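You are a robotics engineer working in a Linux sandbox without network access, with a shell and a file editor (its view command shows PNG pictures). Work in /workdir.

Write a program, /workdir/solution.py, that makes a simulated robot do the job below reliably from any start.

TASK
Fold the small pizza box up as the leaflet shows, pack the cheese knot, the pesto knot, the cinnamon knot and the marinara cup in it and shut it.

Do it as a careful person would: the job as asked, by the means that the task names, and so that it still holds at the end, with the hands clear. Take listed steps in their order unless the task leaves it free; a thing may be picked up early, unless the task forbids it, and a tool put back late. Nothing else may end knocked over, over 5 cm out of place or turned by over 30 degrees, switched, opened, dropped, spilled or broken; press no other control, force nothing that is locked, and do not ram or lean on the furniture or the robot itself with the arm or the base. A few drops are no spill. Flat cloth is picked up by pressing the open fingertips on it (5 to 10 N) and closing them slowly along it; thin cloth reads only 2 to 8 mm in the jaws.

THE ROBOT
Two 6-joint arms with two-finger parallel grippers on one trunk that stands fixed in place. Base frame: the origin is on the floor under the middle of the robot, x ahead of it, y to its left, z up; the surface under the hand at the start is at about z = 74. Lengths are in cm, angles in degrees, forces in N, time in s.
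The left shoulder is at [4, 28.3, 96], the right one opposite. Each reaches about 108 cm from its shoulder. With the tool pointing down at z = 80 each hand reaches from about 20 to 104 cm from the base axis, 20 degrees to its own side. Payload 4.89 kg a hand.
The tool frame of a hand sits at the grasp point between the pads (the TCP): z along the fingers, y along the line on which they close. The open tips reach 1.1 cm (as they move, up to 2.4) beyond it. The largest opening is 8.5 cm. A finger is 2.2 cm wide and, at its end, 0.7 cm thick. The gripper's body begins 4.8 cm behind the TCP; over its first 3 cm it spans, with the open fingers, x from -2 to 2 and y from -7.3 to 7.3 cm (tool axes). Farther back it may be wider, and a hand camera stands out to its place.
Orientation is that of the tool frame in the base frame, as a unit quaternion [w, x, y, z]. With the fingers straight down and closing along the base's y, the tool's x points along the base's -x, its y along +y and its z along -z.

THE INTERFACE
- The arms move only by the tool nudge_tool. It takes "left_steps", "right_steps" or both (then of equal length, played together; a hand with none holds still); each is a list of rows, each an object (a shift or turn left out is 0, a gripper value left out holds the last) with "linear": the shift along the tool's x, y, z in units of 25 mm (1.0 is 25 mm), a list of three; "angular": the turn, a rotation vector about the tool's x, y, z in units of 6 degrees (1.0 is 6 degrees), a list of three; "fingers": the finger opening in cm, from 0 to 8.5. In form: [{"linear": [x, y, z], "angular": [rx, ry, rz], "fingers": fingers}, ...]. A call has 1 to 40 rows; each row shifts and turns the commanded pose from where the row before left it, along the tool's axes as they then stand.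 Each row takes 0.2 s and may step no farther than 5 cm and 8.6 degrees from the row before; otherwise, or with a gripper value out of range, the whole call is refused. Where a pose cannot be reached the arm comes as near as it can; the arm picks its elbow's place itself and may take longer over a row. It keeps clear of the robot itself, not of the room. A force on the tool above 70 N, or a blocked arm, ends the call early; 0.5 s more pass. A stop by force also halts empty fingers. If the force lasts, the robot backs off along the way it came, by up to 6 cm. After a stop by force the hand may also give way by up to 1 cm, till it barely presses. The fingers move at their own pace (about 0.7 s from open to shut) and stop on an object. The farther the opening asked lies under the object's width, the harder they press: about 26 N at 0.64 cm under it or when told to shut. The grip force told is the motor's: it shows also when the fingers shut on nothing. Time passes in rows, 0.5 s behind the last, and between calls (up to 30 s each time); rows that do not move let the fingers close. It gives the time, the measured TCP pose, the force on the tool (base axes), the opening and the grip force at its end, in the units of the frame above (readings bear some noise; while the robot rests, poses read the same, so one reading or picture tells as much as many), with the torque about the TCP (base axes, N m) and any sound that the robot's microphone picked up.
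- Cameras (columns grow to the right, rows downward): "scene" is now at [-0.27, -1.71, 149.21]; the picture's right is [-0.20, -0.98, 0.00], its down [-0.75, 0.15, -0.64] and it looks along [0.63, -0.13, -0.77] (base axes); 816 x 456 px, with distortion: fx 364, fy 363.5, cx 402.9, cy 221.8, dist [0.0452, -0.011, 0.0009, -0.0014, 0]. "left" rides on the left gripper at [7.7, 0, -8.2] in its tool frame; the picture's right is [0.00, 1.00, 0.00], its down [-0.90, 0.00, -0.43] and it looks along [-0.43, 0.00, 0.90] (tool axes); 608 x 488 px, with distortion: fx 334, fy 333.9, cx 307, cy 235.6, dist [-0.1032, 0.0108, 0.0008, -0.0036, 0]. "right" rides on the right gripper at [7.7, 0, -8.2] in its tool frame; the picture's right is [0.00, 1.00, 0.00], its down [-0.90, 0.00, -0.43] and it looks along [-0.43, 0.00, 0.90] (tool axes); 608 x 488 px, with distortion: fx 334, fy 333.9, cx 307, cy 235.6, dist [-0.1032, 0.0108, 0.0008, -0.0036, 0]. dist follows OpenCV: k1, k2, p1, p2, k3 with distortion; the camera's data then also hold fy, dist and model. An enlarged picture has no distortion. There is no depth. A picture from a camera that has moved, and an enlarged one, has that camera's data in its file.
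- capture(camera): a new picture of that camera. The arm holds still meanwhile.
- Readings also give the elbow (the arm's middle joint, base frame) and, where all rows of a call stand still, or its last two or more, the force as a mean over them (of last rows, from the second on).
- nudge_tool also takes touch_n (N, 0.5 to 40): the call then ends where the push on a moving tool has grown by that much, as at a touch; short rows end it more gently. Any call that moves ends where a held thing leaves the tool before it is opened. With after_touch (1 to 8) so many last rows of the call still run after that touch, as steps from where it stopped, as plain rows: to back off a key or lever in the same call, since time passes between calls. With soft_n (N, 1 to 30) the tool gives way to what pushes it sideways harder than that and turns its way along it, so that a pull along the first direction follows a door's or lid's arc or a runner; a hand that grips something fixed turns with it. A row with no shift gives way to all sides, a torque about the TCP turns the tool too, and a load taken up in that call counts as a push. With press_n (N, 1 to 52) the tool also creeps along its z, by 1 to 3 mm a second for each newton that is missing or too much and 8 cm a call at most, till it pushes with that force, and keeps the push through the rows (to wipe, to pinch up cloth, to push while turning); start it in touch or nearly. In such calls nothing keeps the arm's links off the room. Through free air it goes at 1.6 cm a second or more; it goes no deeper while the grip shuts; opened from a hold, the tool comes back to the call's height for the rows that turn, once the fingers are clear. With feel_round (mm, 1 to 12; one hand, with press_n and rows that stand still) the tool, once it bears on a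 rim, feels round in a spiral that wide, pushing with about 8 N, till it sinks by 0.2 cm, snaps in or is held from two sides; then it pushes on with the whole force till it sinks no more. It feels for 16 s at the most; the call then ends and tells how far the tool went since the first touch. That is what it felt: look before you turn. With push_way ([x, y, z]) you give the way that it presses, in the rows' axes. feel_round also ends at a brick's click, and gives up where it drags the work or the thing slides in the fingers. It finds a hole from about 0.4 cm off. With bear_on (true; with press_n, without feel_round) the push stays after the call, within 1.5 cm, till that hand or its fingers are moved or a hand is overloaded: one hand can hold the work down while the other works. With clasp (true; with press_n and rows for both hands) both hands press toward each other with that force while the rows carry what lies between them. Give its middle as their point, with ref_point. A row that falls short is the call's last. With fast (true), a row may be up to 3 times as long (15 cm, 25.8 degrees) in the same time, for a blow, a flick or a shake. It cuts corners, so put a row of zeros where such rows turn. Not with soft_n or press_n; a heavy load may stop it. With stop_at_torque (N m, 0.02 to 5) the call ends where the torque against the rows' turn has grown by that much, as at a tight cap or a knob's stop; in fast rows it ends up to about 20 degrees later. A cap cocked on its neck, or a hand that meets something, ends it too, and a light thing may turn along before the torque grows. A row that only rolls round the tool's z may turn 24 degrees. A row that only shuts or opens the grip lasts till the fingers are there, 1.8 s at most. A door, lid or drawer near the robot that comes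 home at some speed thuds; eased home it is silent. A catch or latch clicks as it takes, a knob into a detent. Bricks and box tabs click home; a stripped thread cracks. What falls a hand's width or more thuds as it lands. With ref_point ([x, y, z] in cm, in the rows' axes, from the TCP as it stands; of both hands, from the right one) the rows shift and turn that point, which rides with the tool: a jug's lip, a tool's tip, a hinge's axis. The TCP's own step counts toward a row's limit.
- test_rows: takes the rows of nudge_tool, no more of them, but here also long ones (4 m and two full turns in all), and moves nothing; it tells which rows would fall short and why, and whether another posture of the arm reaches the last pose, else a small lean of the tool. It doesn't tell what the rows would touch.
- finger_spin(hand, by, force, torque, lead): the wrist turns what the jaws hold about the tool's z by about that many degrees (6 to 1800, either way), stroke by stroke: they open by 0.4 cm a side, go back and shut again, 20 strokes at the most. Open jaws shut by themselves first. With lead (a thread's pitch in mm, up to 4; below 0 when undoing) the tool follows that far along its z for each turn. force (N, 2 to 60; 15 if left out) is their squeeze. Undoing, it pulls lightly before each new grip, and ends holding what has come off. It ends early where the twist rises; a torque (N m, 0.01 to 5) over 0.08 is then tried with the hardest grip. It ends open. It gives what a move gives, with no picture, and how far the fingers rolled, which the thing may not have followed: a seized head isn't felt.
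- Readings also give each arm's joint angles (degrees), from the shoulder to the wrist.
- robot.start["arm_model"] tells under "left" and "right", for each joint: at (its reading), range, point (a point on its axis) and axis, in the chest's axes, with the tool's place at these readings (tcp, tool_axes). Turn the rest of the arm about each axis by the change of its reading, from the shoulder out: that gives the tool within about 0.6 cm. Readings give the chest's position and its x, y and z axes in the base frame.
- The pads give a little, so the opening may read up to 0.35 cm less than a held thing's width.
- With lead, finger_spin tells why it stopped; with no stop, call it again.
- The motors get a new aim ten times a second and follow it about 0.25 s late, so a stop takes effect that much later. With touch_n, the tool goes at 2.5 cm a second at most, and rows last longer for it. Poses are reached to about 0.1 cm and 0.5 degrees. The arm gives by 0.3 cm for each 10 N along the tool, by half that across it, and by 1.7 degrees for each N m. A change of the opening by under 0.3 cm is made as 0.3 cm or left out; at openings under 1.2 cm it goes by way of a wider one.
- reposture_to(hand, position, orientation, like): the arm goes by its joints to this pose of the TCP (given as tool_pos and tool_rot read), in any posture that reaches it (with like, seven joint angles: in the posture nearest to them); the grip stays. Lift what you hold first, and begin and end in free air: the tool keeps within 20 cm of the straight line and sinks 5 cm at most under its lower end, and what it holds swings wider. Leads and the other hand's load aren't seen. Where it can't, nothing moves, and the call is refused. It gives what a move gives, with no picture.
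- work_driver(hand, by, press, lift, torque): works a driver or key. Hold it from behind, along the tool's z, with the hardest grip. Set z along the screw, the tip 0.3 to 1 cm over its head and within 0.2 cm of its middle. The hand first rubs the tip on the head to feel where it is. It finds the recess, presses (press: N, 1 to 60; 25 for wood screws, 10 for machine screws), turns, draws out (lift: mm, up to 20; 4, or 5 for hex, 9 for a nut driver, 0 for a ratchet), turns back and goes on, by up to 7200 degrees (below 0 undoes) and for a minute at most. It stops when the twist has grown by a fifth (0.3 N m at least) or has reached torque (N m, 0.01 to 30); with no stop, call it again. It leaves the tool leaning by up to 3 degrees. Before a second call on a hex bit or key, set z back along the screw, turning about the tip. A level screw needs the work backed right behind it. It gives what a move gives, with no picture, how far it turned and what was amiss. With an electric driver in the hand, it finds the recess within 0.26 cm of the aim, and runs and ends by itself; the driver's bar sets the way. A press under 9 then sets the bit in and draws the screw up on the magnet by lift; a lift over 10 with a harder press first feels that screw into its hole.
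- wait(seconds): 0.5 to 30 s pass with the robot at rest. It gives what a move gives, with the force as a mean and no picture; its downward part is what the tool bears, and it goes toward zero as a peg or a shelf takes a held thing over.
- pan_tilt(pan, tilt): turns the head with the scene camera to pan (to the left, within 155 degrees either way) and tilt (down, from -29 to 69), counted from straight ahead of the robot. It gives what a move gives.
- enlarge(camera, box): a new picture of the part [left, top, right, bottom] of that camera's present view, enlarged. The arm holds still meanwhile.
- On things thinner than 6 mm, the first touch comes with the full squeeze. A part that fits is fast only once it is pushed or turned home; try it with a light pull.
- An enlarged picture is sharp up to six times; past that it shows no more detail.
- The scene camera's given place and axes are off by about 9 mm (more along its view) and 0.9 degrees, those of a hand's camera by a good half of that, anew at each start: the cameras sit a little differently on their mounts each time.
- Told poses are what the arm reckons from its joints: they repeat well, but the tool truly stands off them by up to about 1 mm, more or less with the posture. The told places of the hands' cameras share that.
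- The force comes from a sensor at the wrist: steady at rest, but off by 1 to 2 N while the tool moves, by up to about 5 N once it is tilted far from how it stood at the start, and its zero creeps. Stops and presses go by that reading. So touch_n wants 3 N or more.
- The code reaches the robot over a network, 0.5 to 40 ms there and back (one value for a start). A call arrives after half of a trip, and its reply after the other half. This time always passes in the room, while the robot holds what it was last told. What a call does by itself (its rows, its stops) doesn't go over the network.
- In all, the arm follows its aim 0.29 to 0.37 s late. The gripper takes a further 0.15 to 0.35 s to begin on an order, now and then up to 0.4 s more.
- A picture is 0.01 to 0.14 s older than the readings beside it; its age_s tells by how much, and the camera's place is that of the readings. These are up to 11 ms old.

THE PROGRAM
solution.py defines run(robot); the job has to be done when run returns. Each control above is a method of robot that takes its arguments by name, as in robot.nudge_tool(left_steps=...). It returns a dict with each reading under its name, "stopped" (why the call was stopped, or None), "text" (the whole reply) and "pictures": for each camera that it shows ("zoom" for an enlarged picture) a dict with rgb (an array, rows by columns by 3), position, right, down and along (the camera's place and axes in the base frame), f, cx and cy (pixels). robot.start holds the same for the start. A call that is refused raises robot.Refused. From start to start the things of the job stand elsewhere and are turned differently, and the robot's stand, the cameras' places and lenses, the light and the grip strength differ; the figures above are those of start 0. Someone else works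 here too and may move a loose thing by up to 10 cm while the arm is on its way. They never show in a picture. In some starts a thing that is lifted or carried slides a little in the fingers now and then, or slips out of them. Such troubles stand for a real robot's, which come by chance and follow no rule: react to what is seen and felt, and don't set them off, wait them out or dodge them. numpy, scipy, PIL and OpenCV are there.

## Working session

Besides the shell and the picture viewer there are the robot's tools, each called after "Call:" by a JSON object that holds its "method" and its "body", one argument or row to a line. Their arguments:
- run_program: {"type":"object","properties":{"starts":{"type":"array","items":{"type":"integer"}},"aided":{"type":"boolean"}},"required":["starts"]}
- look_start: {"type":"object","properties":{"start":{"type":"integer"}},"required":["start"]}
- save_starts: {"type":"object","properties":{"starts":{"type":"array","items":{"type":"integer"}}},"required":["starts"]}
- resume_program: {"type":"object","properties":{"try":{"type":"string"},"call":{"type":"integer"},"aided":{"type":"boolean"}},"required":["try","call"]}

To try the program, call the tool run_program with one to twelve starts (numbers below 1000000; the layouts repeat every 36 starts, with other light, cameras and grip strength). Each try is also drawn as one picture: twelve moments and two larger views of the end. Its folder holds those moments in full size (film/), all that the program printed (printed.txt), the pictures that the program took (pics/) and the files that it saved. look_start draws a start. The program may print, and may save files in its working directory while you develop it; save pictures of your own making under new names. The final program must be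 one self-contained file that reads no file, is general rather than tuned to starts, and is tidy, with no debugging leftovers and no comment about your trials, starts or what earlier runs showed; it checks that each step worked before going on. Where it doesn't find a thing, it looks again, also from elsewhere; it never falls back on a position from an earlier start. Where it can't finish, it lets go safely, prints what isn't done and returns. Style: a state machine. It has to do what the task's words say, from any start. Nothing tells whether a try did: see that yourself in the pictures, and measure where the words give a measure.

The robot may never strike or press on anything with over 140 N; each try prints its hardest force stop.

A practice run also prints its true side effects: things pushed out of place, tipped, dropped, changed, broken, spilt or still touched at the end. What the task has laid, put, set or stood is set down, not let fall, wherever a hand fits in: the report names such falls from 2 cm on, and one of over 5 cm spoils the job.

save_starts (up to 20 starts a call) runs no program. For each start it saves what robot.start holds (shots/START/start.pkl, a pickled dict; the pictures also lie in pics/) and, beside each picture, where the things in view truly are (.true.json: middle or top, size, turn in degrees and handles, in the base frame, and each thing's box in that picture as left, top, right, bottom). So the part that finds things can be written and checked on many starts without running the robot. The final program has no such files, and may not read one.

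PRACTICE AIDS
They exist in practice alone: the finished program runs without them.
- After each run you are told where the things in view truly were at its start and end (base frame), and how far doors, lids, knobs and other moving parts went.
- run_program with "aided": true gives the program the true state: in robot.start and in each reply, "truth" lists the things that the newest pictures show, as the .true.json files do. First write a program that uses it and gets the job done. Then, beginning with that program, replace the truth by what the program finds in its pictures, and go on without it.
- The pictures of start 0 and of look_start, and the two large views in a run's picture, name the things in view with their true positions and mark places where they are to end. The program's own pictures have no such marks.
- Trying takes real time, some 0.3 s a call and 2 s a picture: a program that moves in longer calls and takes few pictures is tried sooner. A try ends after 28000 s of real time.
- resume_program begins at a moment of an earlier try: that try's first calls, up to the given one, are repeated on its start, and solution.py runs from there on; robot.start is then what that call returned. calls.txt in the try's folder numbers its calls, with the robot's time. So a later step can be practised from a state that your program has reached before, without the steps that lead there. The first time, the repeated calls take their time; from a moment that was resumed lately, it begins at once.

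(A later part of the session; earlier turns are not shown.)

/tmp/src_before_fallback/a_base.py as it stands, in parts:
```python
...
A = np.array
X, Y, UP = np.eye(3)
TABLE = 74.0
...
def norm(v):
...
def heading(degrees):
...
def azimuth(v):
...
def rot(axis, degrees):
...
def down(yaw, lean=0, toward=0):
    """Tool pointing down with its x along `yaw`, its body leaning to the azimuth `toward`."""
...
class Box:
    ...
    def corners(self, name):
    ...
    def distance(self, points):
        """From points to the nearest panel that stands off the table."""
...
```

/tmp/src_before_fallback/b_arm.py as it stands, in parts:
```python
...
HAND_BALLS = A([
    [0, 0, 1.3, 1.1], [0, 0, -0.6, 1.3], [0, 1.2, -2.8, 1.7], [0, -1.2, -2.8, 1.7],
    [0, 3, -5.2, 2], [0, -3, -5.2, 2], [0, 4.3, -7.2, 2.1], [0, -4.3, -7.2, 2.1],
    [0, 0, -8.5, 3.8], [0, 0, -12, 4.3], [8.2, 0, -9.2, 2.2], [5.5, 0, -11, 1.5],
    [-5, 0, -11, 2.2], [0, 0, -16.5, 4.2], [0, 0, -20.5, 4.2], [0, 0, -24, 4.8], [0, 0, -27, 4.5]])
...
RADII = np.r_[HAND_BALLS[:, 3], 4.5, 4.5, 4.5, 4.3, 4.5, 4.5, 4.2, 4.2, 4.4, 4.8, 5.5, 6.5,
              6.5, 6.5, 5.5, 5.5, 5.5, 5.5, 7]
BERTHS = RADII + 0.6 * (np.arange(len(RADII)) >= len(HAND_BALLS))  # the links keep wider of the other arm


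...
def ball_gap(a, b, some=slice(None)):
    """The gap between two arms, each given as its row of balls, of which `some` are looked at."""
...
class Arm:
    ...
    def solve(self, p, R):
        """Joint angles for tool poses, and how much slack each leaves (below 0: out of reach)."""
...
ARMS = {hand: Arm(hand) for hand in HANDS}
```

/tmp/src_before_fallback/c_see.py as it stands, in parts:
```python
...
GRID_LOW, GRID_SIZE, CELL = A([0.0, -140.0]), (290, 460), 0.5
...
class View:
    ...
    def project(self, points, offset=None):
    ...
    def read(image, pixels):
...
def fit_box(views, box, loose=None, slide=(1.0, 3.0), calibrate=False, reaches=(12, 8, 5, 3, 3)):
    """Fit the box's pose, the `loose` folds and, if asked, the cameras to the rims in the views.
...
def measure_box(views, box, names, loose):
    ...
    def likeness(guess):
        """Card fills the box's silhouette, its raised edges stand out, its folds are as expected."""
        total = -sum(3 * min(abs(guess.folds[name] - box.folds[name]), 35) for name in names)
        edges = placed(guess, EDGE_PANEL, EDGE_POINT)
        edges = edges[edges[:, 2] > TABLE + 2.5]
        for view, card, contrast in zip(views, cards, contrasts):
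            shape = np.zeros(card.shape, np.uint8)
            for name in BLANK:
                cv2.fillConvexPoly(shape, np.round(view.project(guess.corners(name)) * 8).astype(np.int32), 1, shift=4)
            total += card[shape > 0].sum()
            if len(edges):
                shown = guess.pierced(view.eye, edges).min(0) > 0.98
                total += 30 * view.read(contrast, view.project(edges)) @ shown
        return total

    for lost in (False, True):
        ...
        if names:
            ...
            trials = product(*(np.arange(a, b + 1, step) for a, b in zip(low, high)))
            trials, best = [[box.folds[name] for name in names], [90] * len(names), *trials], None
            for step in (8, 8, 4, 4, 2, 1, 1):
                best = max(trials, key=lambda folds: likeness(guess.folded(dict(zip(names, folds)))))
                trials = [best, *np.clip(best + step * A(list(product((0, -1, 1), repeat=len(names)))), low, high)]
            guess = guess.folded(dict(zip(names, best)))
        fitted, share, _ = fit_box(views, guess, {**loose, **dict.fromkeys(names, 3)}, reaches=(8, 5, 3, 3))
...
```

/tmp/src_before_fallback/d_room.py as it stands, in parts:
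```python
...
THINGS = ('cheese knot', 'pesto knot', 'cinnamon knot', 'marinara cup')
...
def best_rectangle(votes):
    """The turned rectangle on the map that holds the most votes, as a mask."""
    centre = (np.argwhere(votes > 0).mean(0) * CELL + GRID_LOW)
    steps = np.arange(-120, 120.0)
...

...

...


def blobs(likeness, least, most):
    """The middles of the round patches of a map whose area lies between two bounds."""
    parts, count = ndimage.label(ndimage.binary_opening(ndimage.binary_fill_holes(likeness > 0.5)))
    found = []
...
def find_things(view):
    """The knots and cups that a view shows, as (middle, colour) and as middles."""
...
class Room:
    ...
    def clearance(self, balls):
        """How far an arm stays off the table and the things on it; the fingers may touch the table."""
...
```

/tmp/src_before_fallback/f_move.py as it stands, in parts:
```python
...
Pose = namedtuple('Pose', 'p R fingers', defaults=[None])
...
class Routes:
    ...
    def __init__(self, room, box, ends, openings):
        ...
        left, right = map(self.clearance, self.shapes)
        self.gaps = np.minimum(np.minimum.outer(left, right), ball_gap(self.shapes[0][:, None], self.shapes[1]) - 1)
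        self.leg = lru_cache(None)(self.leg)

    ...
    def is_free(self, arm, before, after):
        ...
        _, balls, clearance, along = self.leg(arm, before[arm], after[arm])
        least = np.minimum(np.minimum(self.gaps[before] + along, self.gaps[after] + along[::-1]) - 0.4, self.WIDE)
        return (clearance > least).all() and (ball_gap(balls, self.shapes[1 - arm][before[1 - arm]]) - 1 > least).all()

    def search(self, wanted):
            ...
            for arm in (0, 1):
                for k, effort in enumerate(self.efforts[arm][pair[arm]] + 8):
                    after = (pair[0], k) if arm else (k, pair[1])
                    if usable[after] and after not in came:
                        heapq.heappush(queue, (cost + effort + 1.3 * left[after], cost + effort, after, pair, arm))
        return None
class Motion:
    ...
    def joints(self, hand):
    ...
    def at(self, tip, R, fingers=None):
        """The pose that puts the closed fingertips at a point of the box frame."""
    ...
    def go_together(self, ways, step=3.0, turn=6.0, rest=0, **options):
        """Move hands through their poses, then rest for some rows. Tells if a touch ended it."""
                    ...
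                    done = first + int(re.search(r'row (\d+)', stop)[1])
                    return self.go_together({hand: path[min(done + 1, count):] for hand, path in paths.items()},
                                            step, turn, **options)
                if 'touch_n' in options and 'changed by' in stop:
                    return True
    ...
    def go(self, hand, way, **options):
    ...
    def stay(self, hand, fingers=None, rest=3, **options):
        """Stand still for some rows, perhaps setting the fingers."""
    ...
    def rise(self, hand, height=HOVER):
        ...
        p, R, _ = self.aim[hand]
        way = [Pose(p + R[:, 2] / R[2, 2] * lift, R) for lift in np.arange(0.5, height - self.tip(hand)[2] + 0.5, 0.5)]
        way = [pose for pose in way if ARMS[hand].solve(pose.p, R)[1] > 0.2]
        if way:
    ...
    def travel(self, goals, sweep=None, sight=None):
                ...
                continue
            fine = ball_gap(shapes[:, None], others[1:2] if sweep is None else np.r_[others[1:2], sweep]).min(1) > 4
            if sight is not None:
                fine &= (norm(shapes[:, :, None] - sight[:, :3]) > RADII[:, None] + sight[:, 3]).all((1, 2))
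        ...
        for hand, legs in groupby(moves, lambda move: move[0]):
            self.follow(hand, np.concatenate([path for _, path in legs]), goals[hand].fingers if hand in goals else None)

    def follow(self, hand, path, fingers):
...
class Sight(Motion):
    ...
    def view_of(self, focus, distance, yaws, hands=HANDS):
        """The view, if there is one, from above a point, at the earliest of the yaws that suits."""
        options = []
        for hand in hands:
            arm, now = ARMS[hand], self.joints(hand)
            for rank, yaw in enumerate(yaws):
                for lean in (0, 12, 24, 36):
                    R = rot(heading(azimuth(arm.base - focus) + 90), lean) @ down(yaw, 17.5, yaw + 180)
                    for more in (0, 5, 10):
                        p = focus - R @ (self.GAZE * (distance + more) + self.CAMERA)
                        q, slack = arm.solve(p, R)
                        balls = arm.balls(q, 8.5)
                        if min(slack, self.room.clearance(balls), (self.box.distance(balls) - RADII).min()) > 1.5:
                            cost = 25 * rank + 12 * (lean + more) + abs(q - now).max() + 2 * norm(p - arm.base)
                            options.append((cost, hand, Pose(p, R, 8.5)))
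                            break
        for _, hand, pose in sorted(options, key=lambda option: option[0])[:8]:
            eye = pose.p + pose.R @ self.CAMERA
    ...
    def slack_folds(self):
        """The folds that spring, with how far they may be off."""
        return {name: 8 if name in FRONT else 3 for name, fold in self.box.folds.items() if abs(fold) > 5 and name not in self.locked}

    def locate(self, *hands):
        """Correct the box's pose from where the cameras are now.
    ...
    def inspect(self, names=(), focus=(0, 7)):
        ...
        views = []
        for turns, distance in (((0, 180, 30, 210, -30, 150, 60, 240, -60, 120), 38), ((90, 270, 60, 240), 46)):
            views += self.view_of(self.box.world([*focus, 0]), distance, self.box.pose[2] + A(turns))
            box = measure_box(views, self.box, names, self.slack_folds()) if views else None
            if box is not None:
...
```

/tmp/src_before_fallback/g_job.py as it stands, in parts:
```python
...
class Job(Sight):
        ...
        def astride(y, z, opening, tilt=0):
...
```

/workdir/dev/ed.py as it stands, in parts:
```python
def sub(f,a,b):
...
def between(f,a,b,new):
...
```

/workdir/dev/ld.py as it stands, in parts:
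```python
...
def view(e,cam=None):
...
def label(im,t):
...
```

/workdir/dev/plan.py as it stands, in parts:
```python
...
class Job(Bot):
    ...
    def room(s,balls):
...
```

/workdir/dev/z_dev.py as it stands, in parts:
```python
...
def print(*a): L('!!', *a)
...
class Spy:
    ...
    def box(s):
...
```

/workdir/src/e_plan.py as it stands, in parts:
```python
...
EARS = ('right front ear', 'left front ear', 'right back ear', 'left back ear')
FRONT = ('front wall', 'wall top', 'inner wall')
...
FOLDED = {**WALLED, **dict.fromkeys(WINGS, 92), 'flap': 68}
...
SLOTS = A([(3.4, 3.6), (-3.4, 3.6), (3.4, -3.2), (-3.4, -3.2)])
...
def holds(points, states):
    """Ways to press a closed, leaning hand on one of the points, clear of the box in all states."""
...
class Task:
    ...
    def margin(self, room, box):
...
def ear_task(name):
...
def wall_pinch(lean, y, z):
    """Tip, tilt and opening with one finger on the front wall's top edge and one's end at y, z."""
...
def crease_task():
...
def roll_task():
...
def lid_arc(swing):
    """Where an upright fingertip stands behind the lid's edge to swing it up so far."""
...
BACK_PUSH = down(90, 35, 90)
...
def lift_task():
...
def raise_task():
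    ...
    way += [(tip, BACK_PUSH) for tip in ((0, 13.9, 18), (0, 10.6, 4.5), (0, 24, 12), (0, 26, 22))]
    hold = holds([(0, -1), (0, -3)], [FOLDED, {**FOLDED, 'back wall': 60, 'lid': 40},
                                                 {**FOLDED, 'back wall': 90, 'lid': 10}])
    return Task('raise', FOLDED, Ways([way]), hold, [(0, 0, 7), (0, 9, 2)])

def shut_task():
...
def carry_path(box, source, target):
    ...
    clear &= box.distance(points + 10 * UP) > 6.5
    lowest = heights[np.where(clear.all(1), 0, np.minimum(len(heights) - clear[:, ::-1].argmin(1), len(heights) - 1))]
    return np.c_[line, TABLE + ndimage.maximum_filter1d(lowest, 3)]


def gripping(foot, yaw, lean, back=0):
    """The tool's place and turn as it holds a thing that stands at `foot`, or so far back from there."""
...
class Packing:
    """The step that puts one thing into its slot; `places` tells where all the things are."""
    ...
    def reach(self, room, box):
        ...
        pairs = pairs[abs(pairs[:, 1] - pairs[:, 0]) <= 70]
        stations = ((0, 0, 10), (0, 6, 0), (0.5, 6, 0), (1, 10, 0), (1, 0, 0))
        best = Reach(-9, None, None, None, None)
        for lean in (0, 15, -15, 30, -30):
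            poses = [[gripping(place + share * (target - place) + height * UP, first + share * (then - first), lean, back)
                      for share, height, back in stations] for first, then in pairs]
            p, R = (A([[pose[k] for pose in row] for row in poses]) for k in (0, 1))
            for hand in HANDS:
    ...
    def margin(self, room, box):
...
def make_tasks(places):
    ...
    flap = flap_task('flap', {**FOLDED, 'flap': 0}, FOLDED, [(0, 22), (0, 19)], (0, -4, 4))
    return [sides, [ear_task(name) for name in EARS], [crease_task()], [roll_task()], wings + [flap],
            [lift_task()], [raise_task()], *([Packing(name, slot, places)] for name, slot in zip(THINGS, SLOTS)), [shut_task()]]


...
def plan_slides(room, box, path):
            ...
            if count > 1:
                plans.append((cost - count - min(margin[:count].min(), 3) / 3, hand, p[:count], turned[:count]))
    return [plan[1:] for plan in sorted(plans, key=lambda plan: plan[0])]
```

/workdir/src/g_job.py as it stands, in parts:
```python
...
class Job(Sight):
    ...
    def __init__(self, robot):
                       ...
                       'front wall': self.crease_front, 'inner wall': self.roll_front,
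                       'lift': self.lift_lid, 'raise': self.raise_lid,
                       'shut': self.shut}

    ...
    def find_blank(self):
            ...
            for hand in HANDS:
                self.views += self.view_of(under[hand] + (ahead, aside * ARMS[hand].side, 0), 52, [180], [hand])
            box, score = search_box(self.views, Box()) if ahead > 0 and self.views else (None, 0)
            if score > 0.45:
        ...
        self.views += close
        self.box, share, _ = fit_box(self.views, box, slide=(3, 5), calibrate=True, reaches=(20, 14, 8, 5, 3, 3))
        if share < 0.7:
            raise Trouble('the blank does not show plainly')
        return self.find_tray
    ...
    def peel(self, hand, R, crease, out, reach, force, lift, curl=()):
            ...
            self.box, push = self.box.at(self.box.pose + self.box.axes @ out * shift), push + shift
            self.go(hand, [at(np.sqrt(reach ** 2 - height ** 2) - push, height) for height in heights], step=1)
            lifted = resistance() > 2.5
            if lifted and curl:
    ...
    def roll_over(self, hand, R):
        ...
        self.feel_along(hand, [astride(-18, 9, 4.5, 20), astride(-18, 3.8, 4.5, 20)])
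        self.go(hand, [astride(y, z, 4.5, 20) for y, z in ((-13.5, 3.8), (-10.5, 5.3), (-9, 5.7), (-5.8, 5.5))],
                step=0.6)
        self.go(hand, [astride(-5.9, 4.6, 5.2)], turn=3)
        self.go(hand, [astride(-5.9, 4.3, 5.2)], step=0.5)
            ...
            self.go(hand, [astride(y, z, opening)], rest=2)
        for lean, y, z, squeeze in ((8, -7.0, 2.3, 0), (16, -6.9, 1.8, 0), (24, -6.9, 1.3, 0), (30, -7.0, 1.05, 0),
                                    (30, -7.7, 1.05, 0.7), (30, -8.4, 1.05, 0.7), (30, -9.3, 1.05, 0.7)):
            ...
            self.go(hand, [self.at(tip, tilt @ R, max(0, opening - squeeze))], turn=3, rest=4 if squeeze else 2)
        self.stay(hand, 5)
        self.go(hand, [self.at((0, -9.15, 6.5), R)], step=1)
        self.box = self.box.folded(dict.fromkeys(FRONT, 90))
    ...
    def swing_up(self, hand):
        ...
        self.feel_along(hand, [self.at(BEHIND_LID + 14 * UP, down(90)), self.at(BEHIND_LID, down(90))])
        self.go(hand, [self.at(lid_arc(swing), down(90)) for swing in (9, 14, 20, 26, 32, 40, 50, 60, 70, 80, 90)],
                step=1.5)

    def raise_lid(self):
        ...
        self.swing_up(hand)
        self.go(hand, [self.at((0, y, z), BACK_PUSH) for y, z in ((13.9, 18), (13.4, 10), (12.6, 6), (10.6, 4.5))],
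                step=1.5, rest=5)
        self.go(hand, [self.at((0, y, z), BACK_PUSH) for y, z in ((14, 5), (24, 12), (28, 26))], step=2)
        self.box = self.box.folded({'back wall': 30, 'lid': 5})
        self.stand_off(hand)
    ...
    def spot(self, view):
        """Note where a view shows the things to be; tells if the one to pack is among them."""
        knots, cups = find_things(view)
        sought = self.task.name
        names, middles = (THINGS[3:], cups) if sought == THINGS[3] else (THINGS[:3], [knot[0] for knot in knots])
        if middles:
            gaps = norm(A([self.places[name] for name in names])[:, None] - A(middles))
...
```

```bash
cd /workdir && cp -r src /tmp/src_before_tidy && OMP_NUM_THREADS=1 python3 dev/mock.py 051 2>&1 | sed 's/ cpu.*//' | sort > /tmp/mock_before.txt && python3 - <<'EOF'
exec(open('dev/ed.py').read())
sub('b_arm.py', '''BERTHS = RADII + 0.6 * (np.arange(len(RADII)) >= len(HAND_BALLS))  # the links keep wider of the other arm
''', '''BERTHS = RADII + 0.6 * (np.arange(len(RADII)) >= len(HAND_BALLS))  # the radii from arm to arm
''')
# seeing
sub('c_see.py', '''                cv2.fillConvexPoly(shape, np.round(view.project(guess.corners(name)) * 8).astype(np.int32), 1, shift=4)
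''', '''                corners = np.round(view.project(guess.corners(name)) * 8).astype(np.int32)
                cv2.fillConvexPoly(shape, corners, 1, shift=4)
''')
sub('c_see.py', '''            trials, best = [[box.folds[name] for name in names], [90] * len(names), *trials], None
''', '''            trials = [[box.folds[name] for name in names], [90] * len(names), *trials]
            around = A(list(product((0, -1, 1), repeat=len(names))))
''')
sub('c_see.py', '''                trials = [best, *np.clip(best + step * A(list(product((0, -1, 1), repeat=len(names)))), low, high)]
''', '''                trials = [best, *np.clip(best + step * around, low, high)]
''')
# planning
sub('e_plan.py', '''    lowest = heights[np.where(clear.all(1), 0, np.minimum(len(heights) - clear[:, ::-1].argmin(1), len(heights) - 1))]
    return np.c_[line, TABLE + ndimage.maximum_filter1d(lowest, 3)]
''', '''    lowest = np.where(clear, heights[0], np.minimum(heights + 0.5, heights[-1])).max(1)
    return np.c_[line, TABLE + ndimage.maximum_filter1d(lowest, 3)]
''')
sub('e_plan.py', '''        stations = ((0, 0, 10), (0, 6, 0), (0.5, 6, 0), (1, 10, 0), (1, 0, 0))
''', '''        stations = [(share, place + share * (target - place) + height * UP, back) for share, height, back
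                    in ((0, 0, 10), (0, 6, 0), (0.5, 6, 0), (1, 10, 0), (1, 0, 0))]
''')
sub('e_plan.py', '''            poses = [[gripping(place + share * (target - place) + height * UP, first + share * (then - first), lean, back)
                      for share, height, back in stations] for first, then in pairs]
''', '''            poses = [[gripping(foot, first + share * (then - first), lean, back)
                      for share, foot, back in stations] for first, then in pairs]
''')
sub('e_plan.py', '''    return [sides, [ear_task(name) for name in EARS], [crease_task()], [roll_task()], wings + [flap],
            [lift_task()], [raise_task()], *([Packing(name, slot, places)] for name, slot in zip(THINGS, SLOTS)), [shut_task()]]
''', '''    packing = [[Packing(name, slot, places)] for name, slot in zip(THINGS, SLOTS)]
    return [sides, [ear_task(name) for name in EARS], [crease_task()], [roll_task()], wings + [flap],
            [lift_task()], [raise_task()], *packing, [shut_task()]]
''')
sub('e_plan.py', '''                plans.append((cost - count - min(margin[:count].min(), 3) / 3, hand, p[:count], turned[:count]))
''', '''                gain = count + min(margin[:count].min(), 3) / 3
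                plans.append((cost - gain, hand, p[:count], turned[:count]))
''')
# moving
sub('f_move.py', '''        self.gaps = np.minimum(np.minimum.outer(left, right), ball_gap(self.shapes[0][:, None], self.shapes[1]) - 1)
''', '''        apart = ball_gap(self.shapes[0][:, None], self.shapes[1]) - 1
        self.gaps = np.minimum(np.minimum.outer(left, right), apart)
''')
sub('f_move.py', '''        least = np.minimum(np.minimum(self.gaps[before] + along, self.gaps[after] + along[::-1]) - 0.4, self.WIDE)
        return (clearance > least).all() and (ball_gap(balls, self.shapes[1 - arm][before[1 - arm]]) - 1 > least).all()
''', '''        least = np.minimum(self.gaps[before] + along, self.gaps[after] + along[::-1]) - 0.4
        least, other = np.minimum(least, self.WIDE), self.shapes[1 - arm][before[1 - arm]]
        return (clearance > least).all() and (ball_gap(balls, other) - 1 > least).all()
''')
sub('f_move.py', '''                for k, effort in enumerate(self.efforts[arm][pair[arm]] + 8):
''', '''                for k, total in enumerate(cost + self.efforts[arm][pair[arm]] + 8):
''')
sub('f_move.py', '''(cost + effort + 1.3 * left[after], cost + effort, after, pair, arm))''', '''(total + 1.3 * left[after], total, after, pair, arm))''')
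sub('f_move.py', '''                    return self.go_together({hand: path[min(done + 1, count):] for hand, path in paths.items()},
                                            step, turn, **options)
''', '''                    ways = {hand: path[min(done + 1, count):] for hand, path in paths.items()}
                    return self.go_together(ways, step, turn, **options)
''')
sub('f_move.py', '''        way = [Pose(p + R[:, 2] / R[2, 2] * lift, R) for lift in np.arange(0.5, height - self.tip(hand)[2] + 0.5, 0.5)]
''', '''        lifts = np.arange(0.5, height - self.tip(hand)[2] + 0.5, 0.5)
        way = [Pose(p + R[:, 2] / R[2, 2] * lift, R) for lift in lifts]
''')
sub('f_move.py', '''            fine = ball_gap(shapes[:, None], others[1:2] if sweep is None else np.r_[others[1:2], sweep]).min(1) > 4
''', '''            busy = others[1:2] if sweep is None else np.r_[others[1:2], sweep]
            fine = ball_gap(shapes[:, None], busy).min(1) > 4
''')
sub('f_move.py', '''            self.follow(hand, np.concatenate([path for _, path in legs]), goals[hand].fingers if hand in goals else None)
''', '''            fingers = goals[hand].fingers if hand in goals else None
            self.follow(hand, np.concatenate([path for _, path in legs]), fingers)
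''')
between('f_move.py', '        options = []\n        for hand in hands:', '        for _, hand, pose in sorted(options', '''        options = []
        for hand, (rank, yaw), lean in product(hands, enumerate(yaws), (0, 12, 24, 36)):
            arm = ARMS[hand]
            R = rot(heading(azimuth(arm.base - focus) + 90), lean) @ down(yaw, 17.5, yaw + 180)
            for more in (0, 5, 10):
                p = focus - R @ (self.GAZE * (distance + more) + self.CAMERA)
                q, slack = arm.solve(p, R)
                balls = arm.balls(q, 8.5)
                if min(slack, self.room.clearance(balls), (self.box.distance(balls) - RADII).min()) > 1.5:
                    effort = abs(q - self.joints(hand)).max() + 2 * norm(p - arm.base)
                    options.append((25 * rank + 12 * (lean + more) + effort, hand, Pose(p, R, 8.5)))
                    break
''')
sub('f_move.py', '''        return {name: 8 if name in FRONT else 3 for name, fold in self.box.folds.items() if abs(fold) > 5 and name not in self.locked}
''', '''        return {name: 8 if name in FRONT else 3 for name, fold in self.box.folds.items()
                if abs(fold) > 5 and name not in self.locked}
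''')
sub('f_move.py', '''        for turns, distance in (((0, 180, 30, 210, -30, 150, 60, 240, -60, 120), 38), ((90, 270, 60, 240), 46)):
''', '''        for turns, distance in (((0, 180, 30, 210, -30, 150, 60, 240, -60, 120), 38),
                                ((90, 270, 60, 240), 46)):
''')
# the job
sub('g_job.py', '''                self.views += self.view_of(under[hand] + (ahead, aside * ARMS[hand].side, 0), 52, [180], [hand])
''', '''                focus = under[hand] + (ahead, aside * ARMS[hand].side, 0)
                self.views += self.view_of(focus, 52, [180], [hand])
''')
sub('g_job.py', '''        self.box, share, _ = fit_box(self.views, box, slide=(3, 5), calibrate=True, reaches=(20, 14, 8, 5, 3, 3))
''', '''        self.box, share, _ = fit_box(self.views, box, slide=(3, 5), calibrate=True,
                                     reaches=(20, 14, 8, 5, 3, 3))
''')
sub('g_job.py', '''            self.go(hand, [at(np.sqrt(reach ** 2 - height ** 2) - push, height) for height in heights], step=1)
''', '''            self.go(hand, list(map(at, np.sqrt(reach ** 2 - heights ** 2) - push, heights)), step=1)
''')
sub('g_job.py', '''        self.go(hand, [astride(y, z, 4.5, 20) for y, z in ((-13.5, 3.8), (-10.5, 5.3), (-9, 5.7), (-5.8, 5.5))],
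                step=0.6)
''', '''        standing_up = ((-13.5, 3.8), (-10.5, 5.3), (-9, 5.7), (-5.8, 5.5))
        self.go(hand, [astride(y, z, 4.5, 20) for y, z in standing_up], step=0.6)
''')
between('g_job.py', '        for lean, y, z, squeeze in ((8, -7.0', '        self.stay(hand, 5)\n', '''        for lean, y, z in ((8, -7.0, 2.3), (16, -6.9, 1.8), (24, -6.9, 1.3), (30, -7.0, 1.05)):
            tip, tilt, opening = wall_pinch(lean, y, z)
            self.go(hand, [self.at(tip, tilt @ R, opening)], turn=3, rest=2)
        for y in (-7.7, -8.4, -9.3):
            tip, tilt, opening = wall_pinch(30, y, 1.05)
            self.go(hand, [self.at(tip, tilt @ R, opening - 0.7)], rest=4)
''')
sub('g_job.py', '''        self.go(hand, [self.at(lid_arc(swing), down(90)) for swing in (9, 14, 20, 26, 32, 40, 50, 60, 70, 80, 90)],
                step=1.5)
''', '''        swings = (9, 14, 20, 26, 32, 40, 50, 60, 70, 80, 90)
        self.go(hand, [self.at(lid_arc(swing), down(90)) for swing in swings], step=1.5)
''')
sub('g_job.py', '''        self.go(hand, [self.at((0, y, z), BACK_PUSH) for y, z in ((13.9, 18), (13.4, 10), (12.6, 6), (10.6, 4.5))],
                step=1.5, rest=5)
        self.go(hand, [self.at((0, y, z), BACK_PUSH) for y, z in ((14, 5), (24, 12), (28, 26))], step=2)
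''', '''        pushing, leaving = ((13.9, 18), (13.4, 10), (12.6, 6), (10.6, 4.5)), ((14, 5), (24, 12), (28, 26))
        self.go(hand, [self.at((0, y, z), BACK_PUSH) for y, z in pushing], step=1.5, rest=5)
        self.go(hand, [self.at((0, y, z), BACK_PUSH) for y, z in leaving], step=2)
''')
sub('g_job.py', '''        knots, cups = find_things(view)
        sought = self.task.name
        names, middles = (THINGS[3:], cups) if sought == THINGS[3] else (THINGS[:3], [knot[0] for knot in knots])
''', '''        knots, cups = find_things(view)
        sought, knots = self.task.name, [middle for middle, _ in knots]
        names, middles = (THINGS[:3], knots) if sought in THINGS[:3] else (THINGS[3:], cups)
''')
sub('e_plan.py', '''    hold = holds([(0, -1), (0, -3)], [FOLDED, {**FOLDED, 'back wall': 60, 'lid': 40},
                                                 {**FOLDED, 'back wall': 90, 'lid': 10}])
''', '''    states = [{**FOLDED, 'back wall': wall, 'lid': lid} for wall, lid in ((0, 0), (60, 40), (90, 10))]
    hold = holds([(0, -1), (0, -3)], states)
''')
sub('d_room.py', 'parts, count = ndimage.label(ndimage.binary_opening(ndimage.binary_fill', 'parts, _ = ndimage.label(ndimage.binary_opening(ndimage.binary_fill')
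sub('d_room.py', 'centre = (np.argwhere(votes > 0).mean(0) * CELL + GRID_LOW)', 'centre = np.argwhere(votes > 0).mean(0) * CELL + GRID_LOW')
sub('g_job.py', '''                       'lift': self.lift_lid, 'raise': self.raise_lid,
                       'shut': self.shut}''', '''                       'lift': self.lift_lid, 'raise': self.raise_lid, 'shut': self.shut}''')
EOF
awk 'length>110{print FILENAME":"FNR": "$0}' src/*.py
python3 - <<'EOF'
exec(open('/workdir/dev/ld.py').read())
for a in ((8, -7.0, 2.3), (16, -6.9, 1.8), (24, -6.9, 1.3), (30, -7.0, 1.05),(30,-7.7,1.05),(30,-8.4,1.05),(30,-9.3,1.05)): print(a, wall_pinch(*a)[2])
EOF
OMP_NUM_THREADS=1 python3 dev/mock.py 051 2>&1 | sed 's/ cpu.*//' | sort > /tmp/mock_after.txt; diff /tmp/mock_before.txt /tmp/mock_after.txt && echo same
```

```text
(8, -7.0, 2.3) 3.197228550404597
(16, -6.9, 1.8) 3.766171531371472
(24, -6.9, 1.3) 4.296565231620534
(30, -7.0, 1.05) 4.574871130596429
(30, -7.7, 1.05) 3.9686533479473214
(30, -8.4, 1.05) 3.362435565298214
(30, -9.3, 1.05) 2.583012701892219
same
```

```bash
cd /workdir && python3 dev/mk.py final && cp solution.py /workdir/dev/final_v1.py && grep -c "" solution.py
```

```text
ok 96984
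1971
```

Call:
{"method": "run_program", "body": {
  "starts": [200,201,202,203,204,205,206,207,208,209,210,211],
  "aided": false
}}

```text
start 200: the program ran to its end; ended at 1046 s after 453 calls; force stops 0; side effects: none; picture: runs/058_start200/film.png
truly, at the start (base frame, cm): small pizza box middle [76.0, -2.1, 74.1], turned -152.0 degrees; cheese knot middle [56.7, 24.6, 75.7], turned 71.0 degrees; small pizza box inside top [76.1, -2.3, 74.3], turned -152.0 degrees; pesto knot middle [59.4, 32.6, 75.7], turned 121.0 degrees; cinnamon knot middle [48.7, 27.3, 75.7], turned 171.0 degrees; marinara cup middle [51.4, 35.3, 75.7], turned 71.0 degrees; order tray middle [54.1, 29.9, 74.6], turned 71.0 degrees; small pizza box right side middle [65.6, -7.7, 74.1], turned to 0.0 degrees (shut 90.0, open 0.0); small pizza box right front ear middle [59.9, 3.2, 74.1], turned to -0.0 degrees (shut 90.0, open 0.0); small pizza box right back ear middle [71.4, -18.4, 74.1], turned to 0.0 degrees (shut 90.0, open 0.0); small pizza box inner wall middle [67.5, 13.7, 74.1], turned to -0.0 degrees (shut 90.0, open 0.0); small pizza box front wall middle [70.2, 8.7, 74.1], turned to -0.0 degrees (shut 90.0, open 0.0); small pizza box back wall middle [81.7, -12.9, 74.1], turned to -0.0 degrees (shut 90.0, open 0.0); small pizza box wall top middle [68.9, 11.2, 74.1], turned to -0.0 degrees (shut 90.0, open 0.0); small pizza box right lid wing middle [78.0, -28.6, 74.1], turned to 0.0 degrees (shut 90.0, open 0.0); small pizza box left front ear middle [80.5, 14.2, 74.1], turned to -0.0 degrees (shut 90.0, open 0.0)
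truly, at the end (base frame, cm): small pizza box inside top [59.0, 0.0, 74.3], turned -144.0 degrees; small pizza box lid middle [59.2, -0.2, 78.9], turned to 92.2 degrees (shut 90.0, open 0.0); small pizza box wall top middle [53.5, 7.8, 79.3], turned to 89.1 degrees (shut 90.0, open 0.0); small pizza box right lid wing middle [52.0, -5.1, 76.9], turned to 90.7 degrees (shut 90.0, open 0.0); small pizza box right side middle [51.5, -5.1, 76.7], turned to 90.3 degrees (shut 90.0, open 0.0); small pizza box inner wall middle [53.7, 7.5, 76.8], turned to 90.1 degrees (shut 90.0, open 0.0); small pizza box lid flap middle [53.9, 7.2, 76.5], turned to 88.0 degrees (shut 90.0, open 0.0); small pizza box front wall middle [53.3, 8.1, 76.7], turned to 89.4 degrees (shut 90.0, open 0.0); small pizza box back wall middle [64.6, -7.7, 76.7], turned to 89.9 degrees (shut 90.0, open 0.0); small pizza box left lid wing middle [66.2, 5.1, 76.9], turned to 90.1 degrees (shut 90.0, open 0.0); small pizza box left side middle [66.4, 5.5, 76.7], turned to 89.5 degrees (shut 90.0, open 0.0); order tray middle [54.1, 29.9, 74.6], turned 71.0 degrees
truly, parts that move: small pizza box right side turns from 90 (shut) to 0 (open) degrees: 0 at the start, 0 to 153.5 on the way, 90.3 at the end; small pizza box right front ear turns from 90 (shut) to 0 (open) degrees: -0 at the start, -54.1 to 162.3 on the way, 89.6 at the end; small pizza box right back ear turns from 90 (shut) to 0 (open) degrees: 0 at the start, -54 to 162 on the way, 91.2 at the end; small pizza box inner wall turns from 90 (shut) to 0 (open) degrees: -0 at the start, -0 to 108.5 on the way, 90.1 at the end; small pizza box front wall turns from 90 (shut) to 0 (open) degrees: -0 at the start, -0.1 to 90.5 on the way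, 89.4 at the end; small pizza box back wall turns from 90 (shut) to 0 (open) degrees: -0 at the start, -0.2 to 90.5 on the way, 89.9 at the end; small pizza box wall top turns from 90 (shut) to 0 (open) degrees: -0 at the start, -0 to 97.2 on the way, 89.1 at the end; small pizza box right lid wing turns from 90 (shut) to 0 (open) degrees: 0 at the start, 0 to 156.7 on the way, 90.7 at the end

start 201: the program ran to its end; ended at 1042 s after 446 calls; force stops 0; side effects: none; picture: runs/058_start201/film.png
truly, at the start (base frame, cm): small pizza box middle [74.6, -23.5, 74.1], turned -175.0 degrees; cheese knot middle [70.3, 22.8, 75.7], turned -113.0 degrees; small pizza box inside top [74.6, -23.7, 74.3], turned -175.0 degrees; pesto knot middle [67.1, 15.1, 75.7], turned -63.0 degrees; cinnamon knot middle [78.1, 19.6, 75.7], turned -13.0 degrees; marinara cup middle [74.8, 11.8, 75.7], turned -113.0 degrees; order tray middle [72.6, 17.3, 74.6], turned -113.0 degrees; small pizza box right front ear middle [61.8, -12.4, 74.1], turned to -0.0 degrees (shut 90.0, open 0.0); small pizza box right side middle [62.9, -24.6, 74.1], turned to 0.0 degrees (shut 90.0, open 0.0); small pizza box inner wall middle [72.9, -5.6, 74.1], turned to 0.0 degrees (shut 90.0, open 0.0); small pizza box front wall middle [73.4, -11.3, 74.1], turned to -0.0 degrees (shut 90.0, open 0.0); small pizza box wall top middle [73.2, -8.4, 74.1], turned to -0.0 degrees (shut 90.0, open 0.0); small pizza box right back ear middle [64.0, -36.7, 74.1], turned to 0.0 degrees (shut 90.0, open 0.0); small pizza box back wall middle [75.7, -35.7, 74.1], turned to -0.0 degrees (shut 90.0, open 0.0); small pizza box left front ear middle [85.1, -10.2, 74.1], turned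 to -0.0 degrees (shut 90.0, open 0.0)
truly, at the end (base frame, cm): small pizza box middle [69.0, -14.3, 74.1], turned -173.0 degrees; cheese knot middle [66.4, -18.6, 75.6], turned -108.0 degrees; small pizza box inside top [69.0, -14.5, 74.3], turned -173.0 degrees; pesto knot middle [72.8, -17.7, 75.6], turned -56.0 degrees; cinnamon knot middle [65.4, -11.7, 75.6], turned -5.0 degrees; marinara cup middle [72.3, -10.9, 75.6], turned -106.0 degrees; small pizza box wall top middle [67.9, -5.1, 79.3], turned to 89.5 degrees (shut 90.0, open 0.0); small pizza box front wall middle [67.8, -4.7, 76.7], turned to 89.4 degrees (shut 90.0, open 0.0); small pizza box lid flap middle [68.0, -5.9, 77.2], turned to 87.9 degrees (shut 90.0, open 0.0); small pizza box inner wall middle [67.9, -5.4, 76.7], turned to 89.7 degrees (shut 90.0, open 0.0); small pizza box lid middle [69.1, -15.0, 79.3], turned to 91.8 degrees (shut 90.0, open 0.0); small pizza box left lid wing middle [77.6, -13.6, 77.3], turned to 91.4 degrees (shut 90.0, open 0.0); small pizza box left side middle [78.1, -13.2, 76.7], turned to 90.5 degrees (shut 90.0, open 0.0); order tray middle [72.6, 17.3, 74.6], turned -113.0 degrees; small pizza box left back ear middle [76.3, -22.7, 76.7], turned to 92.7 degrees (shut 90.0, open 0.0); small pizza box back wall middle [70.2, -24.0, 76.7], turned to 87.8 degrees (shut 90.0, open 0.0)
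truly, parts that move: small pizza box right front ear turns from 90 (shut) to 0 (open) degrees: -0 at the start, -70.2 to 165.2 on the way, 89.6 at the end; small pizza box right side turns from 90 (shut) to 0 (open) degrees: 0 at the start, 0 to 158.4 on the way, 90.7 at the end; small pizza box inner wall turns from 90 (shut) to 0 (open) degrees: 0 at the start, 0 to 108.3 on the way, 89.7 at the end; small pizza box front wall turns from 90 (shut) to 0 (open) degrees: -0 at the start, -0 to 90.5 on the way, 89.4 at the end; small pizza box wall top turns from 90 (shut) to 0 (open) degrees: -0 at the start, -0 to 97.6 on the way, 89.5 at the end; small pizza box right back ear turns from 90 (shut) to 0 (open) degrees: 0 at the start, -70.1 to 166.6 on the way, 92.8 at the end; small pizza box back wall turns from 90 (shut) to 0 (open) degrees: -0 at the start, -0.2 to 90.6 on the way, 87.8 at the end; small pizza box left front ear turns from 90 (shut) to 0 (open) degrees: -0 at the start, -68.6 to 161.9 on the way, 89.6 at the end

start 202: the program ran to its end; ended at 1069 s after 455 calls; force stops 0; side effects: none; picture: runs/058_start202/film.png
truly, at the start (base frame, cm): small pizza box middle [76.4, -19.9, 74.1], turned -128.0 degrees; cheese knot middle [55.5, 14.4, 75.7], turned -158.0 degrees; small pizza box inside top [76.5, -20.0, 74.3], turned -128.0 degrees; pesto knot middle [47.7, 11.3, 75.7], turned -108.0 degrees; cinnamon knot middle [58.6, 6.6, 75.7], turned -58.0 degrees; marinara cup middle [50.8, 3.5, 75.7], turned -158.0 degrees; small pizza box right front ear middle [59.5, -21.5, 74.1], turned to -0.0 degrees (shut 90.0, open 0.0); order tray middle [53.1, 8.9, 74.6], turned -158.0 degrees; small pizza box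 right side middle [69.1, -29.1, 74.1], turned to 0.0 degrees (shut 90.0, open 0.0); small pizza box front wall middle [66.7, -12.3, 74.1], turned to -0.0 degrees (shut 90.0, open 0.0); small pizza box wall top middle [64.5, -10.6, 74.1], turned to -0.0 degrees (shut 90.0, open 0.0); small pizza box inner wall middle [62.2, -8.8, 74.1], turned to 0.0 degrees (shut 90.0, open 0.0); small pizza box right back ear middle [78.7, -36.6, 74.1], turned to 0.0 degrees (shut 90.0, open 0.0); small pizza box left front ear middle [73.9, -3.1, 74.1], turned to -0.0 degrees (shut 90.0, open 0.0); small pizza box back wall middle [86.0, -27.4, 74.1], turned to -0.0 degrees (shut 90.0, open 0.0)
truly, at the end (base frame, cm): small pizza box inside top [69.9, -10.5, 74.3], turned -168.0 degrees; small pizza box lid middle [70.0, -11.1, 79.3], turned to 92.2 degrees (shut 90.0, open 0.0); small pizza box right lid wing middle [61.5, -12.5, 77.3], turned to 91.3 degrees (shut 90.0, open 0.0); small pizza box wall top middle [67.9, -1.2, 79.3], turned to 87.6 degrees (shut 90.0, open 0.0); small pizza box right side middle [60.9, -12.3, 76.7], turned to 90.0 degrees (shut 90.0, open 0.0); small pizza box lid flap middle [68.1, -2.0, 77.2], turned to 87.5 degrees (shut 90.0, open 0.0); small pizza box inner wall middle [68.0, -1.6, 76.8], turned to 91.6 degrees (shut 90.0, open 0.0); small pizza box back wall middle [71.9, -19.9, 76.7], turned to 87.7 degrees (shut 90.0, open 0.0); small pizza box front wall middle [67.8, -0.9, 76.7], turned to 89.4 degrees (shut 90.0, open 0.0); small pizza box left lid wing middle [78.4, -8.9, 77.3], turned to 91.2 degrees (shut 90.0, open 0.0); small pizza box left side middle [78.8, -8.4, 76.7], turned to 89.5 degrees (shut 90.0, open 0.0); order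 tray middle [53.1, 8.9, 74.6], turned -158.0 degrees; box leaflet middle [104.2, 0.2, 87.3], turned -36.0 degrees
truly, parts that move: small pizza box right front ear turns from 90 (shut) to 0 (open) degrees: -0 at the start, -58.2 to 160.3 on the way, 89.6 at the end; small pizza box right side turns from 90 (shut) to 0 (open) degrees: 0 at the start, 0 to 154.7 on the way, 90 at the end; small pizza box front wall turns from 90 (shut) to 0 (open) degrees: -0 at the start, -0.1 to 90.2 on the way, 89.4 at the end; small pizza box wall top turns from 90 (shut) to 0 (open) degrees: -0 at the start, -0.1 to 97.3 on the way, 87.6 at the end; small pizza box inner wall turns from 90 (shut) to 0 (open) degrees: 0 at the start, 0 to 108 on the way, 91.6 at the end; small pizza box right back ear turns from 90 (shut) to 0 (open) degrees: 0 at the start, -58.2 to 162.3 on the way, 91.2 at the end; small pizza box left front ear turns from 90 (shut) to 0 (open) degrees: -0 at the start, -54.4 to 158.8 on the way, 89.6 at the end; small pizza box back wall turns from 90 (shut) to 0 (open) degrees: -0 at the start, -0.4 to 90.5 on the way, 87.7 at the end

start 203: the program ran to its end; ended at 1087 s after 456 calls; force stops 0; side effects: none; picture: runs/058_start203/film.png
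truly, at the start (base frame, cm): small pizza box middle [68.5, -23.8, 74.1], turned 165.0 degrees; cheese knot middle [80.7, 19.2, 75.7], turned -139.0 degrees; small pizza box inside top [68.4, -24.0, 74.3], turned 165.0 degrees; pesto knot middle [74.4, 13.7, 75.7], turned -89.0 degrees; cinnamon knot middle [86.2, 12.9, 75.7], turned -39.0 degrees; marinara cup middle [79.9, 7.4, 75.7], turned -139.0 degrees; small pizza box right side middle [57.2, -20.8, 74.1], turned to 0.0 degrees (shut 90.0, open 0.0); small pizza box right front ear middle [60.4, -9.0, 74.1], turned to -0.0 degrees (shut 90.0, open 0.0); small pizza box right back ear middle [54.0, -32.5, 74.1], turned to 0.0 degrees (shut 90.0, open 0.0); small pizza box front wall middle [71.7, -12.0, 74.1], turned to -0.0 degrees (shut 90.0, open 0.0); small pizza box back wall middle [65.3, -35.6, 74.1], turned to -0.0 degrees (shut 90.0, open 0.0); small pizza box wall top middle [72.4, -9.3, 74.1], turned to -0.0 degrees (shut 90.0, open 0.0); small pizza box inner wall middle [73.2, -6.5, 74.1], turned to 0.0 degrees (shut 90.0, open 0.0); small pizza box left side middle [79.8, -26.9, 74.1], turned to 0.0 degrees (shut 90.0, open 0.0); small pizza box right lid wing middle [51.8, -44.5, 74.1], turned to 0.0 degrees (shut 90.0, open 0.0); small pizza box left front ear middle [83.0, -15.1, 74.1], turned to -0.0 degrees (shut 90.0, open 0.0)
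truly, at the end (base frame, cm): small pizza box middle [74.1, -15.9, 74.1], turned 159.0 degrees; cheese knot middle [69.9, -18.3, 75.6], turned -132.0 degrees; small pizza box inside top [74.0, -16.0, 74.3], turned 159.0 degrees; pesto knot middle [75.9, -20.6, 75.6], turned -83.0 degrees; cinnamon knot middle [72.2, -11.6, 75.6], turned -34.0 degrees; marinara cup middle [78.5, -13.9, 75.6], turned -137.0 degrees; small pizza box wall top middle [77.4, -7.1, 79.2], turned to 92.5 degrees (shut 90.0, open 0.0); small pizza box front wall middle [77.5, -6.8, 76.7], turned to 89.5 degrees (shut 90.0, open 0.0); small pizza box lid flap middle [77.1, -7.9, 77.0], turned to 87.2 degrees (shut 90.0, open 0.0); small pizza box inner wall middle [77.3, -7.5, 76.7], turned to 86.7 degrees (shut 90.0, open 0.0); small pizza box lid middle [73.9, -16.5, 79.2], turned to 92.6 degrees (shut 90.0, open 0.0); order tray middle [80.3, 13.3, 74.6], turned -139.0 degrees; small pizza box right lid wing middle [65.9, -13.2, 77.2], turned to 91.1 degrees (shut 90.0, open 0.0); small pizza box right side middle [65.6, -12.7, 76.7], turned to 90.8 degrees (shut 90.0, open 0.0); small pizza box right back ear middle [65.0, -22.3, 76.7], turned to 93.4 degrees (shut 90.0, open 0.0); small pizza box back wall middle [70.7, -25.0, 76.7], turned to 87.9 degrees (shut 90.0, open 0.0)
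truly, parts that move: small pizza box right side turns from 90 (shut) to 0 (open) degrees: 0 at the start, 0 to 158.4 on the way, 90.8 at the end; small pizza box right front ear turns from 90 (shut) to 0 (open) degrees: -0 at the start, -70.3 to 165 on the way, 89.6 at the end; small pizza box right back ear turns from 90 (shut) to 0 (open) degrees: 0 at the start, -70.3 to 166.2 on the way, 93.4 at the end; small pizza box front wall turns from 90 (shut) to 0 (open) degrees: -0 at the start, -0 to 90.5 on the way, 89.5 at the end; small pizza box back wall turns from 90 (shut) to 0 (open) degrees: -0 at the start, -0.1 to 90.6 on the way, 87.9 at the end; small pizza box wall top turns from 90 (shut) to 0 (open) degrees: -0 at the start, -0 to 97.5 on the way, 92.5 at the end; small pizza box inner wall turns from 90 (shut) to 0 (open) degrees: 0 at the start, 0 to 107.6 on the way, 86.7 at the end; small pizza box left side turns from 90 (shut) to 0 (open) degrees: 0 at the start, 0 to 157.7 on the way, 90.3 at the end

start 204: the program ran to its end; ended at 1262 s after 505 calls; force stops 0; side effects: none; picture: runs/058_start204/film.png
truly, at the start (base frame, cm): small pizza box middle [73.1, -15.2, 74.1], turned -143.0 degrees; cheese knot middle [64.0, 18.0, 75.7], turned 143.0 degrees; small pizza box inside top [73.2, -15.3, 74.3], turned -143.0 degrees; pesto knot middle [57.4, 23.1, 75.7], turned -167.0 degrees; cinnamon knot middle [59.0, 11.3, 75.7], turned -117.0 degrees; marinara cup middle [52.3, 16.4, 75.7], turned 143.0 degrees; small pizza box right side middle [63.7, -22.2, 74.1], turned to 0.0 degrees (shut 90.0, open 0.0); small pizza box right front ear middle [56.4, -12.4, 74.1], turned to -0.0 degrees (shut 90.0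, open 0.0); small pizza box right back ear middle [71.0, -31.9, 74.1], turned to 0.0 degrees (shut 90.0, open 0.0); small pizza box front wall middle [65.8, -5.4, 74.1], turned to -0.0 degrees (shut 90.0, open 0.0); small pizza box wall top middle [64.0, -3.1, 74.1], turned to -0.0 degrees (shut 90.0, open 0.0); order tray middle [58.2, 17.2, 74.6], turned 143.0 degrees; box leaflet middle [94.7, 18.8, 87.3], turned -55.0 degrees; small pizza box inner wall middle [62.3, -0.8, 74.1], turned to 0.0 degrees (shut 90.0, open 0.0); small pizza box back wall middle [80.4, -25.0, 74.1], turned to -0.0 degrees (shut 90.0, open 0.0); small pizza box right lid wing middle [79.1, -41.0, 74.1], turned to 0.0 degrees (shut 90.0, open 0.0)
truly, at the end (base frame, cm): small pizza box inside top [72.6, -7.2, 74.3], turned -158.0 degrees; small pizza box lid middle [72.8, -7.7, 79.2], turned to 92.2 degrees (shut 90.0, open 0.0); small pizza box right lid wing middle [64.6, -10.6, 77.2], turned to 89.4 degrees (shut 90.0, open 0.0); small pizza box wall top middle [69.1, 1.6, 79.3], turned to 89.1 degrees (shut 90.0, open 0.0); small pizza box right side middle [64.1, -10.4, 76.7], turned to 90.2 degrees (shut 90.0, open 0.0); small pizza box lid flap middle [69.4, 0.9, 77.1], turned to 87.6 degrees (shut 90.0, open 0.0); small pizza box inner wall middle [69.2, 1.3, 76.8], turned to 90.1 degrees (shut 90.0, open 0.0); small pizza box back wall middle [76.2, -16.1, 76.7], turned to 87.9 degrees (shut 90.0, open 0.0); small pizza box front wall middle [69.0, 1.9, 76.7], turned to 89.4 degrees (shut 90.0, open 0.0); small pizza box left lid wing middle [80.8, -4.2, 77.2], turned to 90.5 degrees (shut 90.0, open 0.0); small pizza box left side middle [81.0, -3.7, 76.7], turned to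 90.5 degrees (shut 90.0, open 0.0); order tray middle [58.2, 17.2, 74.6], turned 143.0 degrees; box leaflet middle [94.7, 18.8, 87.3], turned -55.0 degrees
truly, parts that move: small pizza box right side turns from 90 (shut) to 0 (open) degrees: 0 at the start, 0 to 152.7 on the way, 90.2 at the end; small pizza box right front ear turns from 90 (shut) to 0 (open) degrees: -0 at the start, -50.9 to 160.7 on the way, 89.6 at the end; small pizza box right back ear turns from 90 (shut) to 0 (open) degrees: 0 at the start, -50.8 to 159.9 on the way, 90.2 at the end; small pizza box front wall turns from 90 (shut) to 0 (open) degrees: -0 at the start, -0 to 90.4 on the way, 89.4 at the end; small pizza box wall top turns from 90 (shut) to 0 (open) degrees: -0 at the start, -0 to 97.4 on the way, 89.1 at the end; small pizza box inner wall turns from 90 (shut) to 0 (open) degrees: 0 at the start, 0 to 107.1 on the way, 90.1 at the end; small pizza box back wall turns from 90 (shut) to 0 (open) degrees: -0 at the start, -0.2 to 90.5 on the way, 87.9 at the end; small pizza box right lid wing turns from 90 (shut) to 0 (open) degrees: 0 at the start, 0 to 154.2 on the way, 89.4 at the end
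raise lid: an arm fell short of its pose
raise lid: an arm fell short of its pose

start 205: the program ran to its end; ended at 1096 s after 462 calls; force stops 0; side effects: none; picture: runs/058_start205/film.png
truly, at the start (base frame, cm): small pizza box middle [81.5, -0.8, 74.1], turned -160.0 degrees; cheese knot middle [53.4, 21.1, 75.7], turned -11.0 degrees; small pizza box inside top [81.5, -1.0, 74.3], turned -160.0 degrees; pesto knot middle [61.7, 19.5, 75.7], turned 39.0 degrees; cinnamon knot middle [55.0, 29.3, 75.7], turned 89.0 degrees; marinara cup middle [63.2, 27.7, 75.7], turned -11.0 degrees; order tray middle [58.3, 24.4, 74.6], turned -11.0 degrees; small pizza box right side middle [70.5, -4.8, 74.1], turned to 0.0 degrees (shut 90.0, open 0.0); small pizza box right front ear middle [66.3, 6.7, 74.1], turned to -0.0 degrees (shut 90.0, open 0.0); small pizza box right back ear middle [74.7, -16.3, 74.1], turned to 0.0 degrees (shut 90.0, open 0.0); small pizza box inner wall middle [75.3, 16.1, 74.1], turned to -0.0 degrees (shut 90.0, open 0.0); small pizza box wall top middle [76.3, 13.4, 74.1], turned to -0.0 degrees (shut 90.0, open 0.0); small pizza box front wall middle [77.2, 10.7, 74.1], turned to -0.0 degrees (shut 90.0, open 0.0)
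truly, at the end (base frame, cm): small pizza box inside top [76.1, 1.5, 74.3], turned -160.0 degrees; small pizza box lid middle [76.3, 1.0, 78.9], turned to 93.8 degrees (shut 90.0, open 0.0); small pizza box wall top middle [72.8, 10.4, 79.2], turned to 91.4 degrees (shut 90.0, open 0.0); small pizza box right lid wing middle [68.1, -1.8, 76.9], turned to 91.7 degrees (shut 90.0, open 0.0); small pizza box right side middle [67.5, -1.6, 76.7], turned to 90.7 degrees (shut 90.0, open 0.0); small pizza box right back ear middle [73.4, -9.1, 76.7], turned to 94.9 degrees (shut 90.0, open 0.0); small pizza box inner wall middle [72.9, 10.0, 76.7], turned to 87.8 degrees (shut 90.0, open 0.0); small pizza box lid flap middle [73.1, 9.6, 76.5], turned to 86.1 degrees (shut 90.0, open 0.0); small pizza box back wall middle [79.5, -7.5, 76.7], turned to 88.2 degrees (shut 90.0, open 0.0); small pizza box front wall middle [72.7, 10.7, 76.7], turned to 89.5 degrees (shut 90.0, open 0.0); small pizza box left lid wing middle [84.3, 4.3, 76.9], turned to 91.3 degrees (shut 90.0, open 0.0); small pizza box left side middle [84.6, 4.8, 76.7], turned to 90.4 degrees (shut 90.0, open 0.0); order tray middle [58.0, 24.3, 74.6], turned -12.0 degrees; box leaflet middle [104.7, 20.3, 87.3], turned -35.0 degrees
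truly, parts that move: small pizza box right side turns from 90 (shut) to 0 (open) degrees: 0 at the start, 0 to 156.1 on the way, 90.7 at the end; small pizza box right front ear turns from 90 (shut) to 0 (open) degrees: -0 at the start, -62.7 to 165.5 on the way, 89.6 at the end; small pizza box right back ear turns from 90 (shut) to 0 (open) degrees: 0 at the start, -62.6 to 168 on the way, 94.9 at the end; small pizza box inner wall turns from 90 (shut) to 0 (open) degrees: -0 at the start, -0 to 107.8 on the way, 87.8 at the end; small pizza box wall top turns from 90 (shut) to 0 (open) degrees: -0 at the start, -0 to 97.4 on the way, 91.4 at the end; small pizza box front wall turns from 90 (shut) to 0 (open) degrees: -0 at the start, -0 to 90.5 on the way, 89.5 at the end; small pizza box back wall turns from 90 (shut) to 0 (open) degrees: -0 at the start, -0.2 to 90.6 on the way, 88.2 at the end; small pizza box right lid wing turns from 90 (shut) to 0 (open) degrees: 0 at the start, 0 to 158.2 on the way, 91.7 at the end

start 206: the program ran to its end; ended at 1179 s after 510 calls; force stops 0; side effects: none; picture: runs/058_start206/film.png
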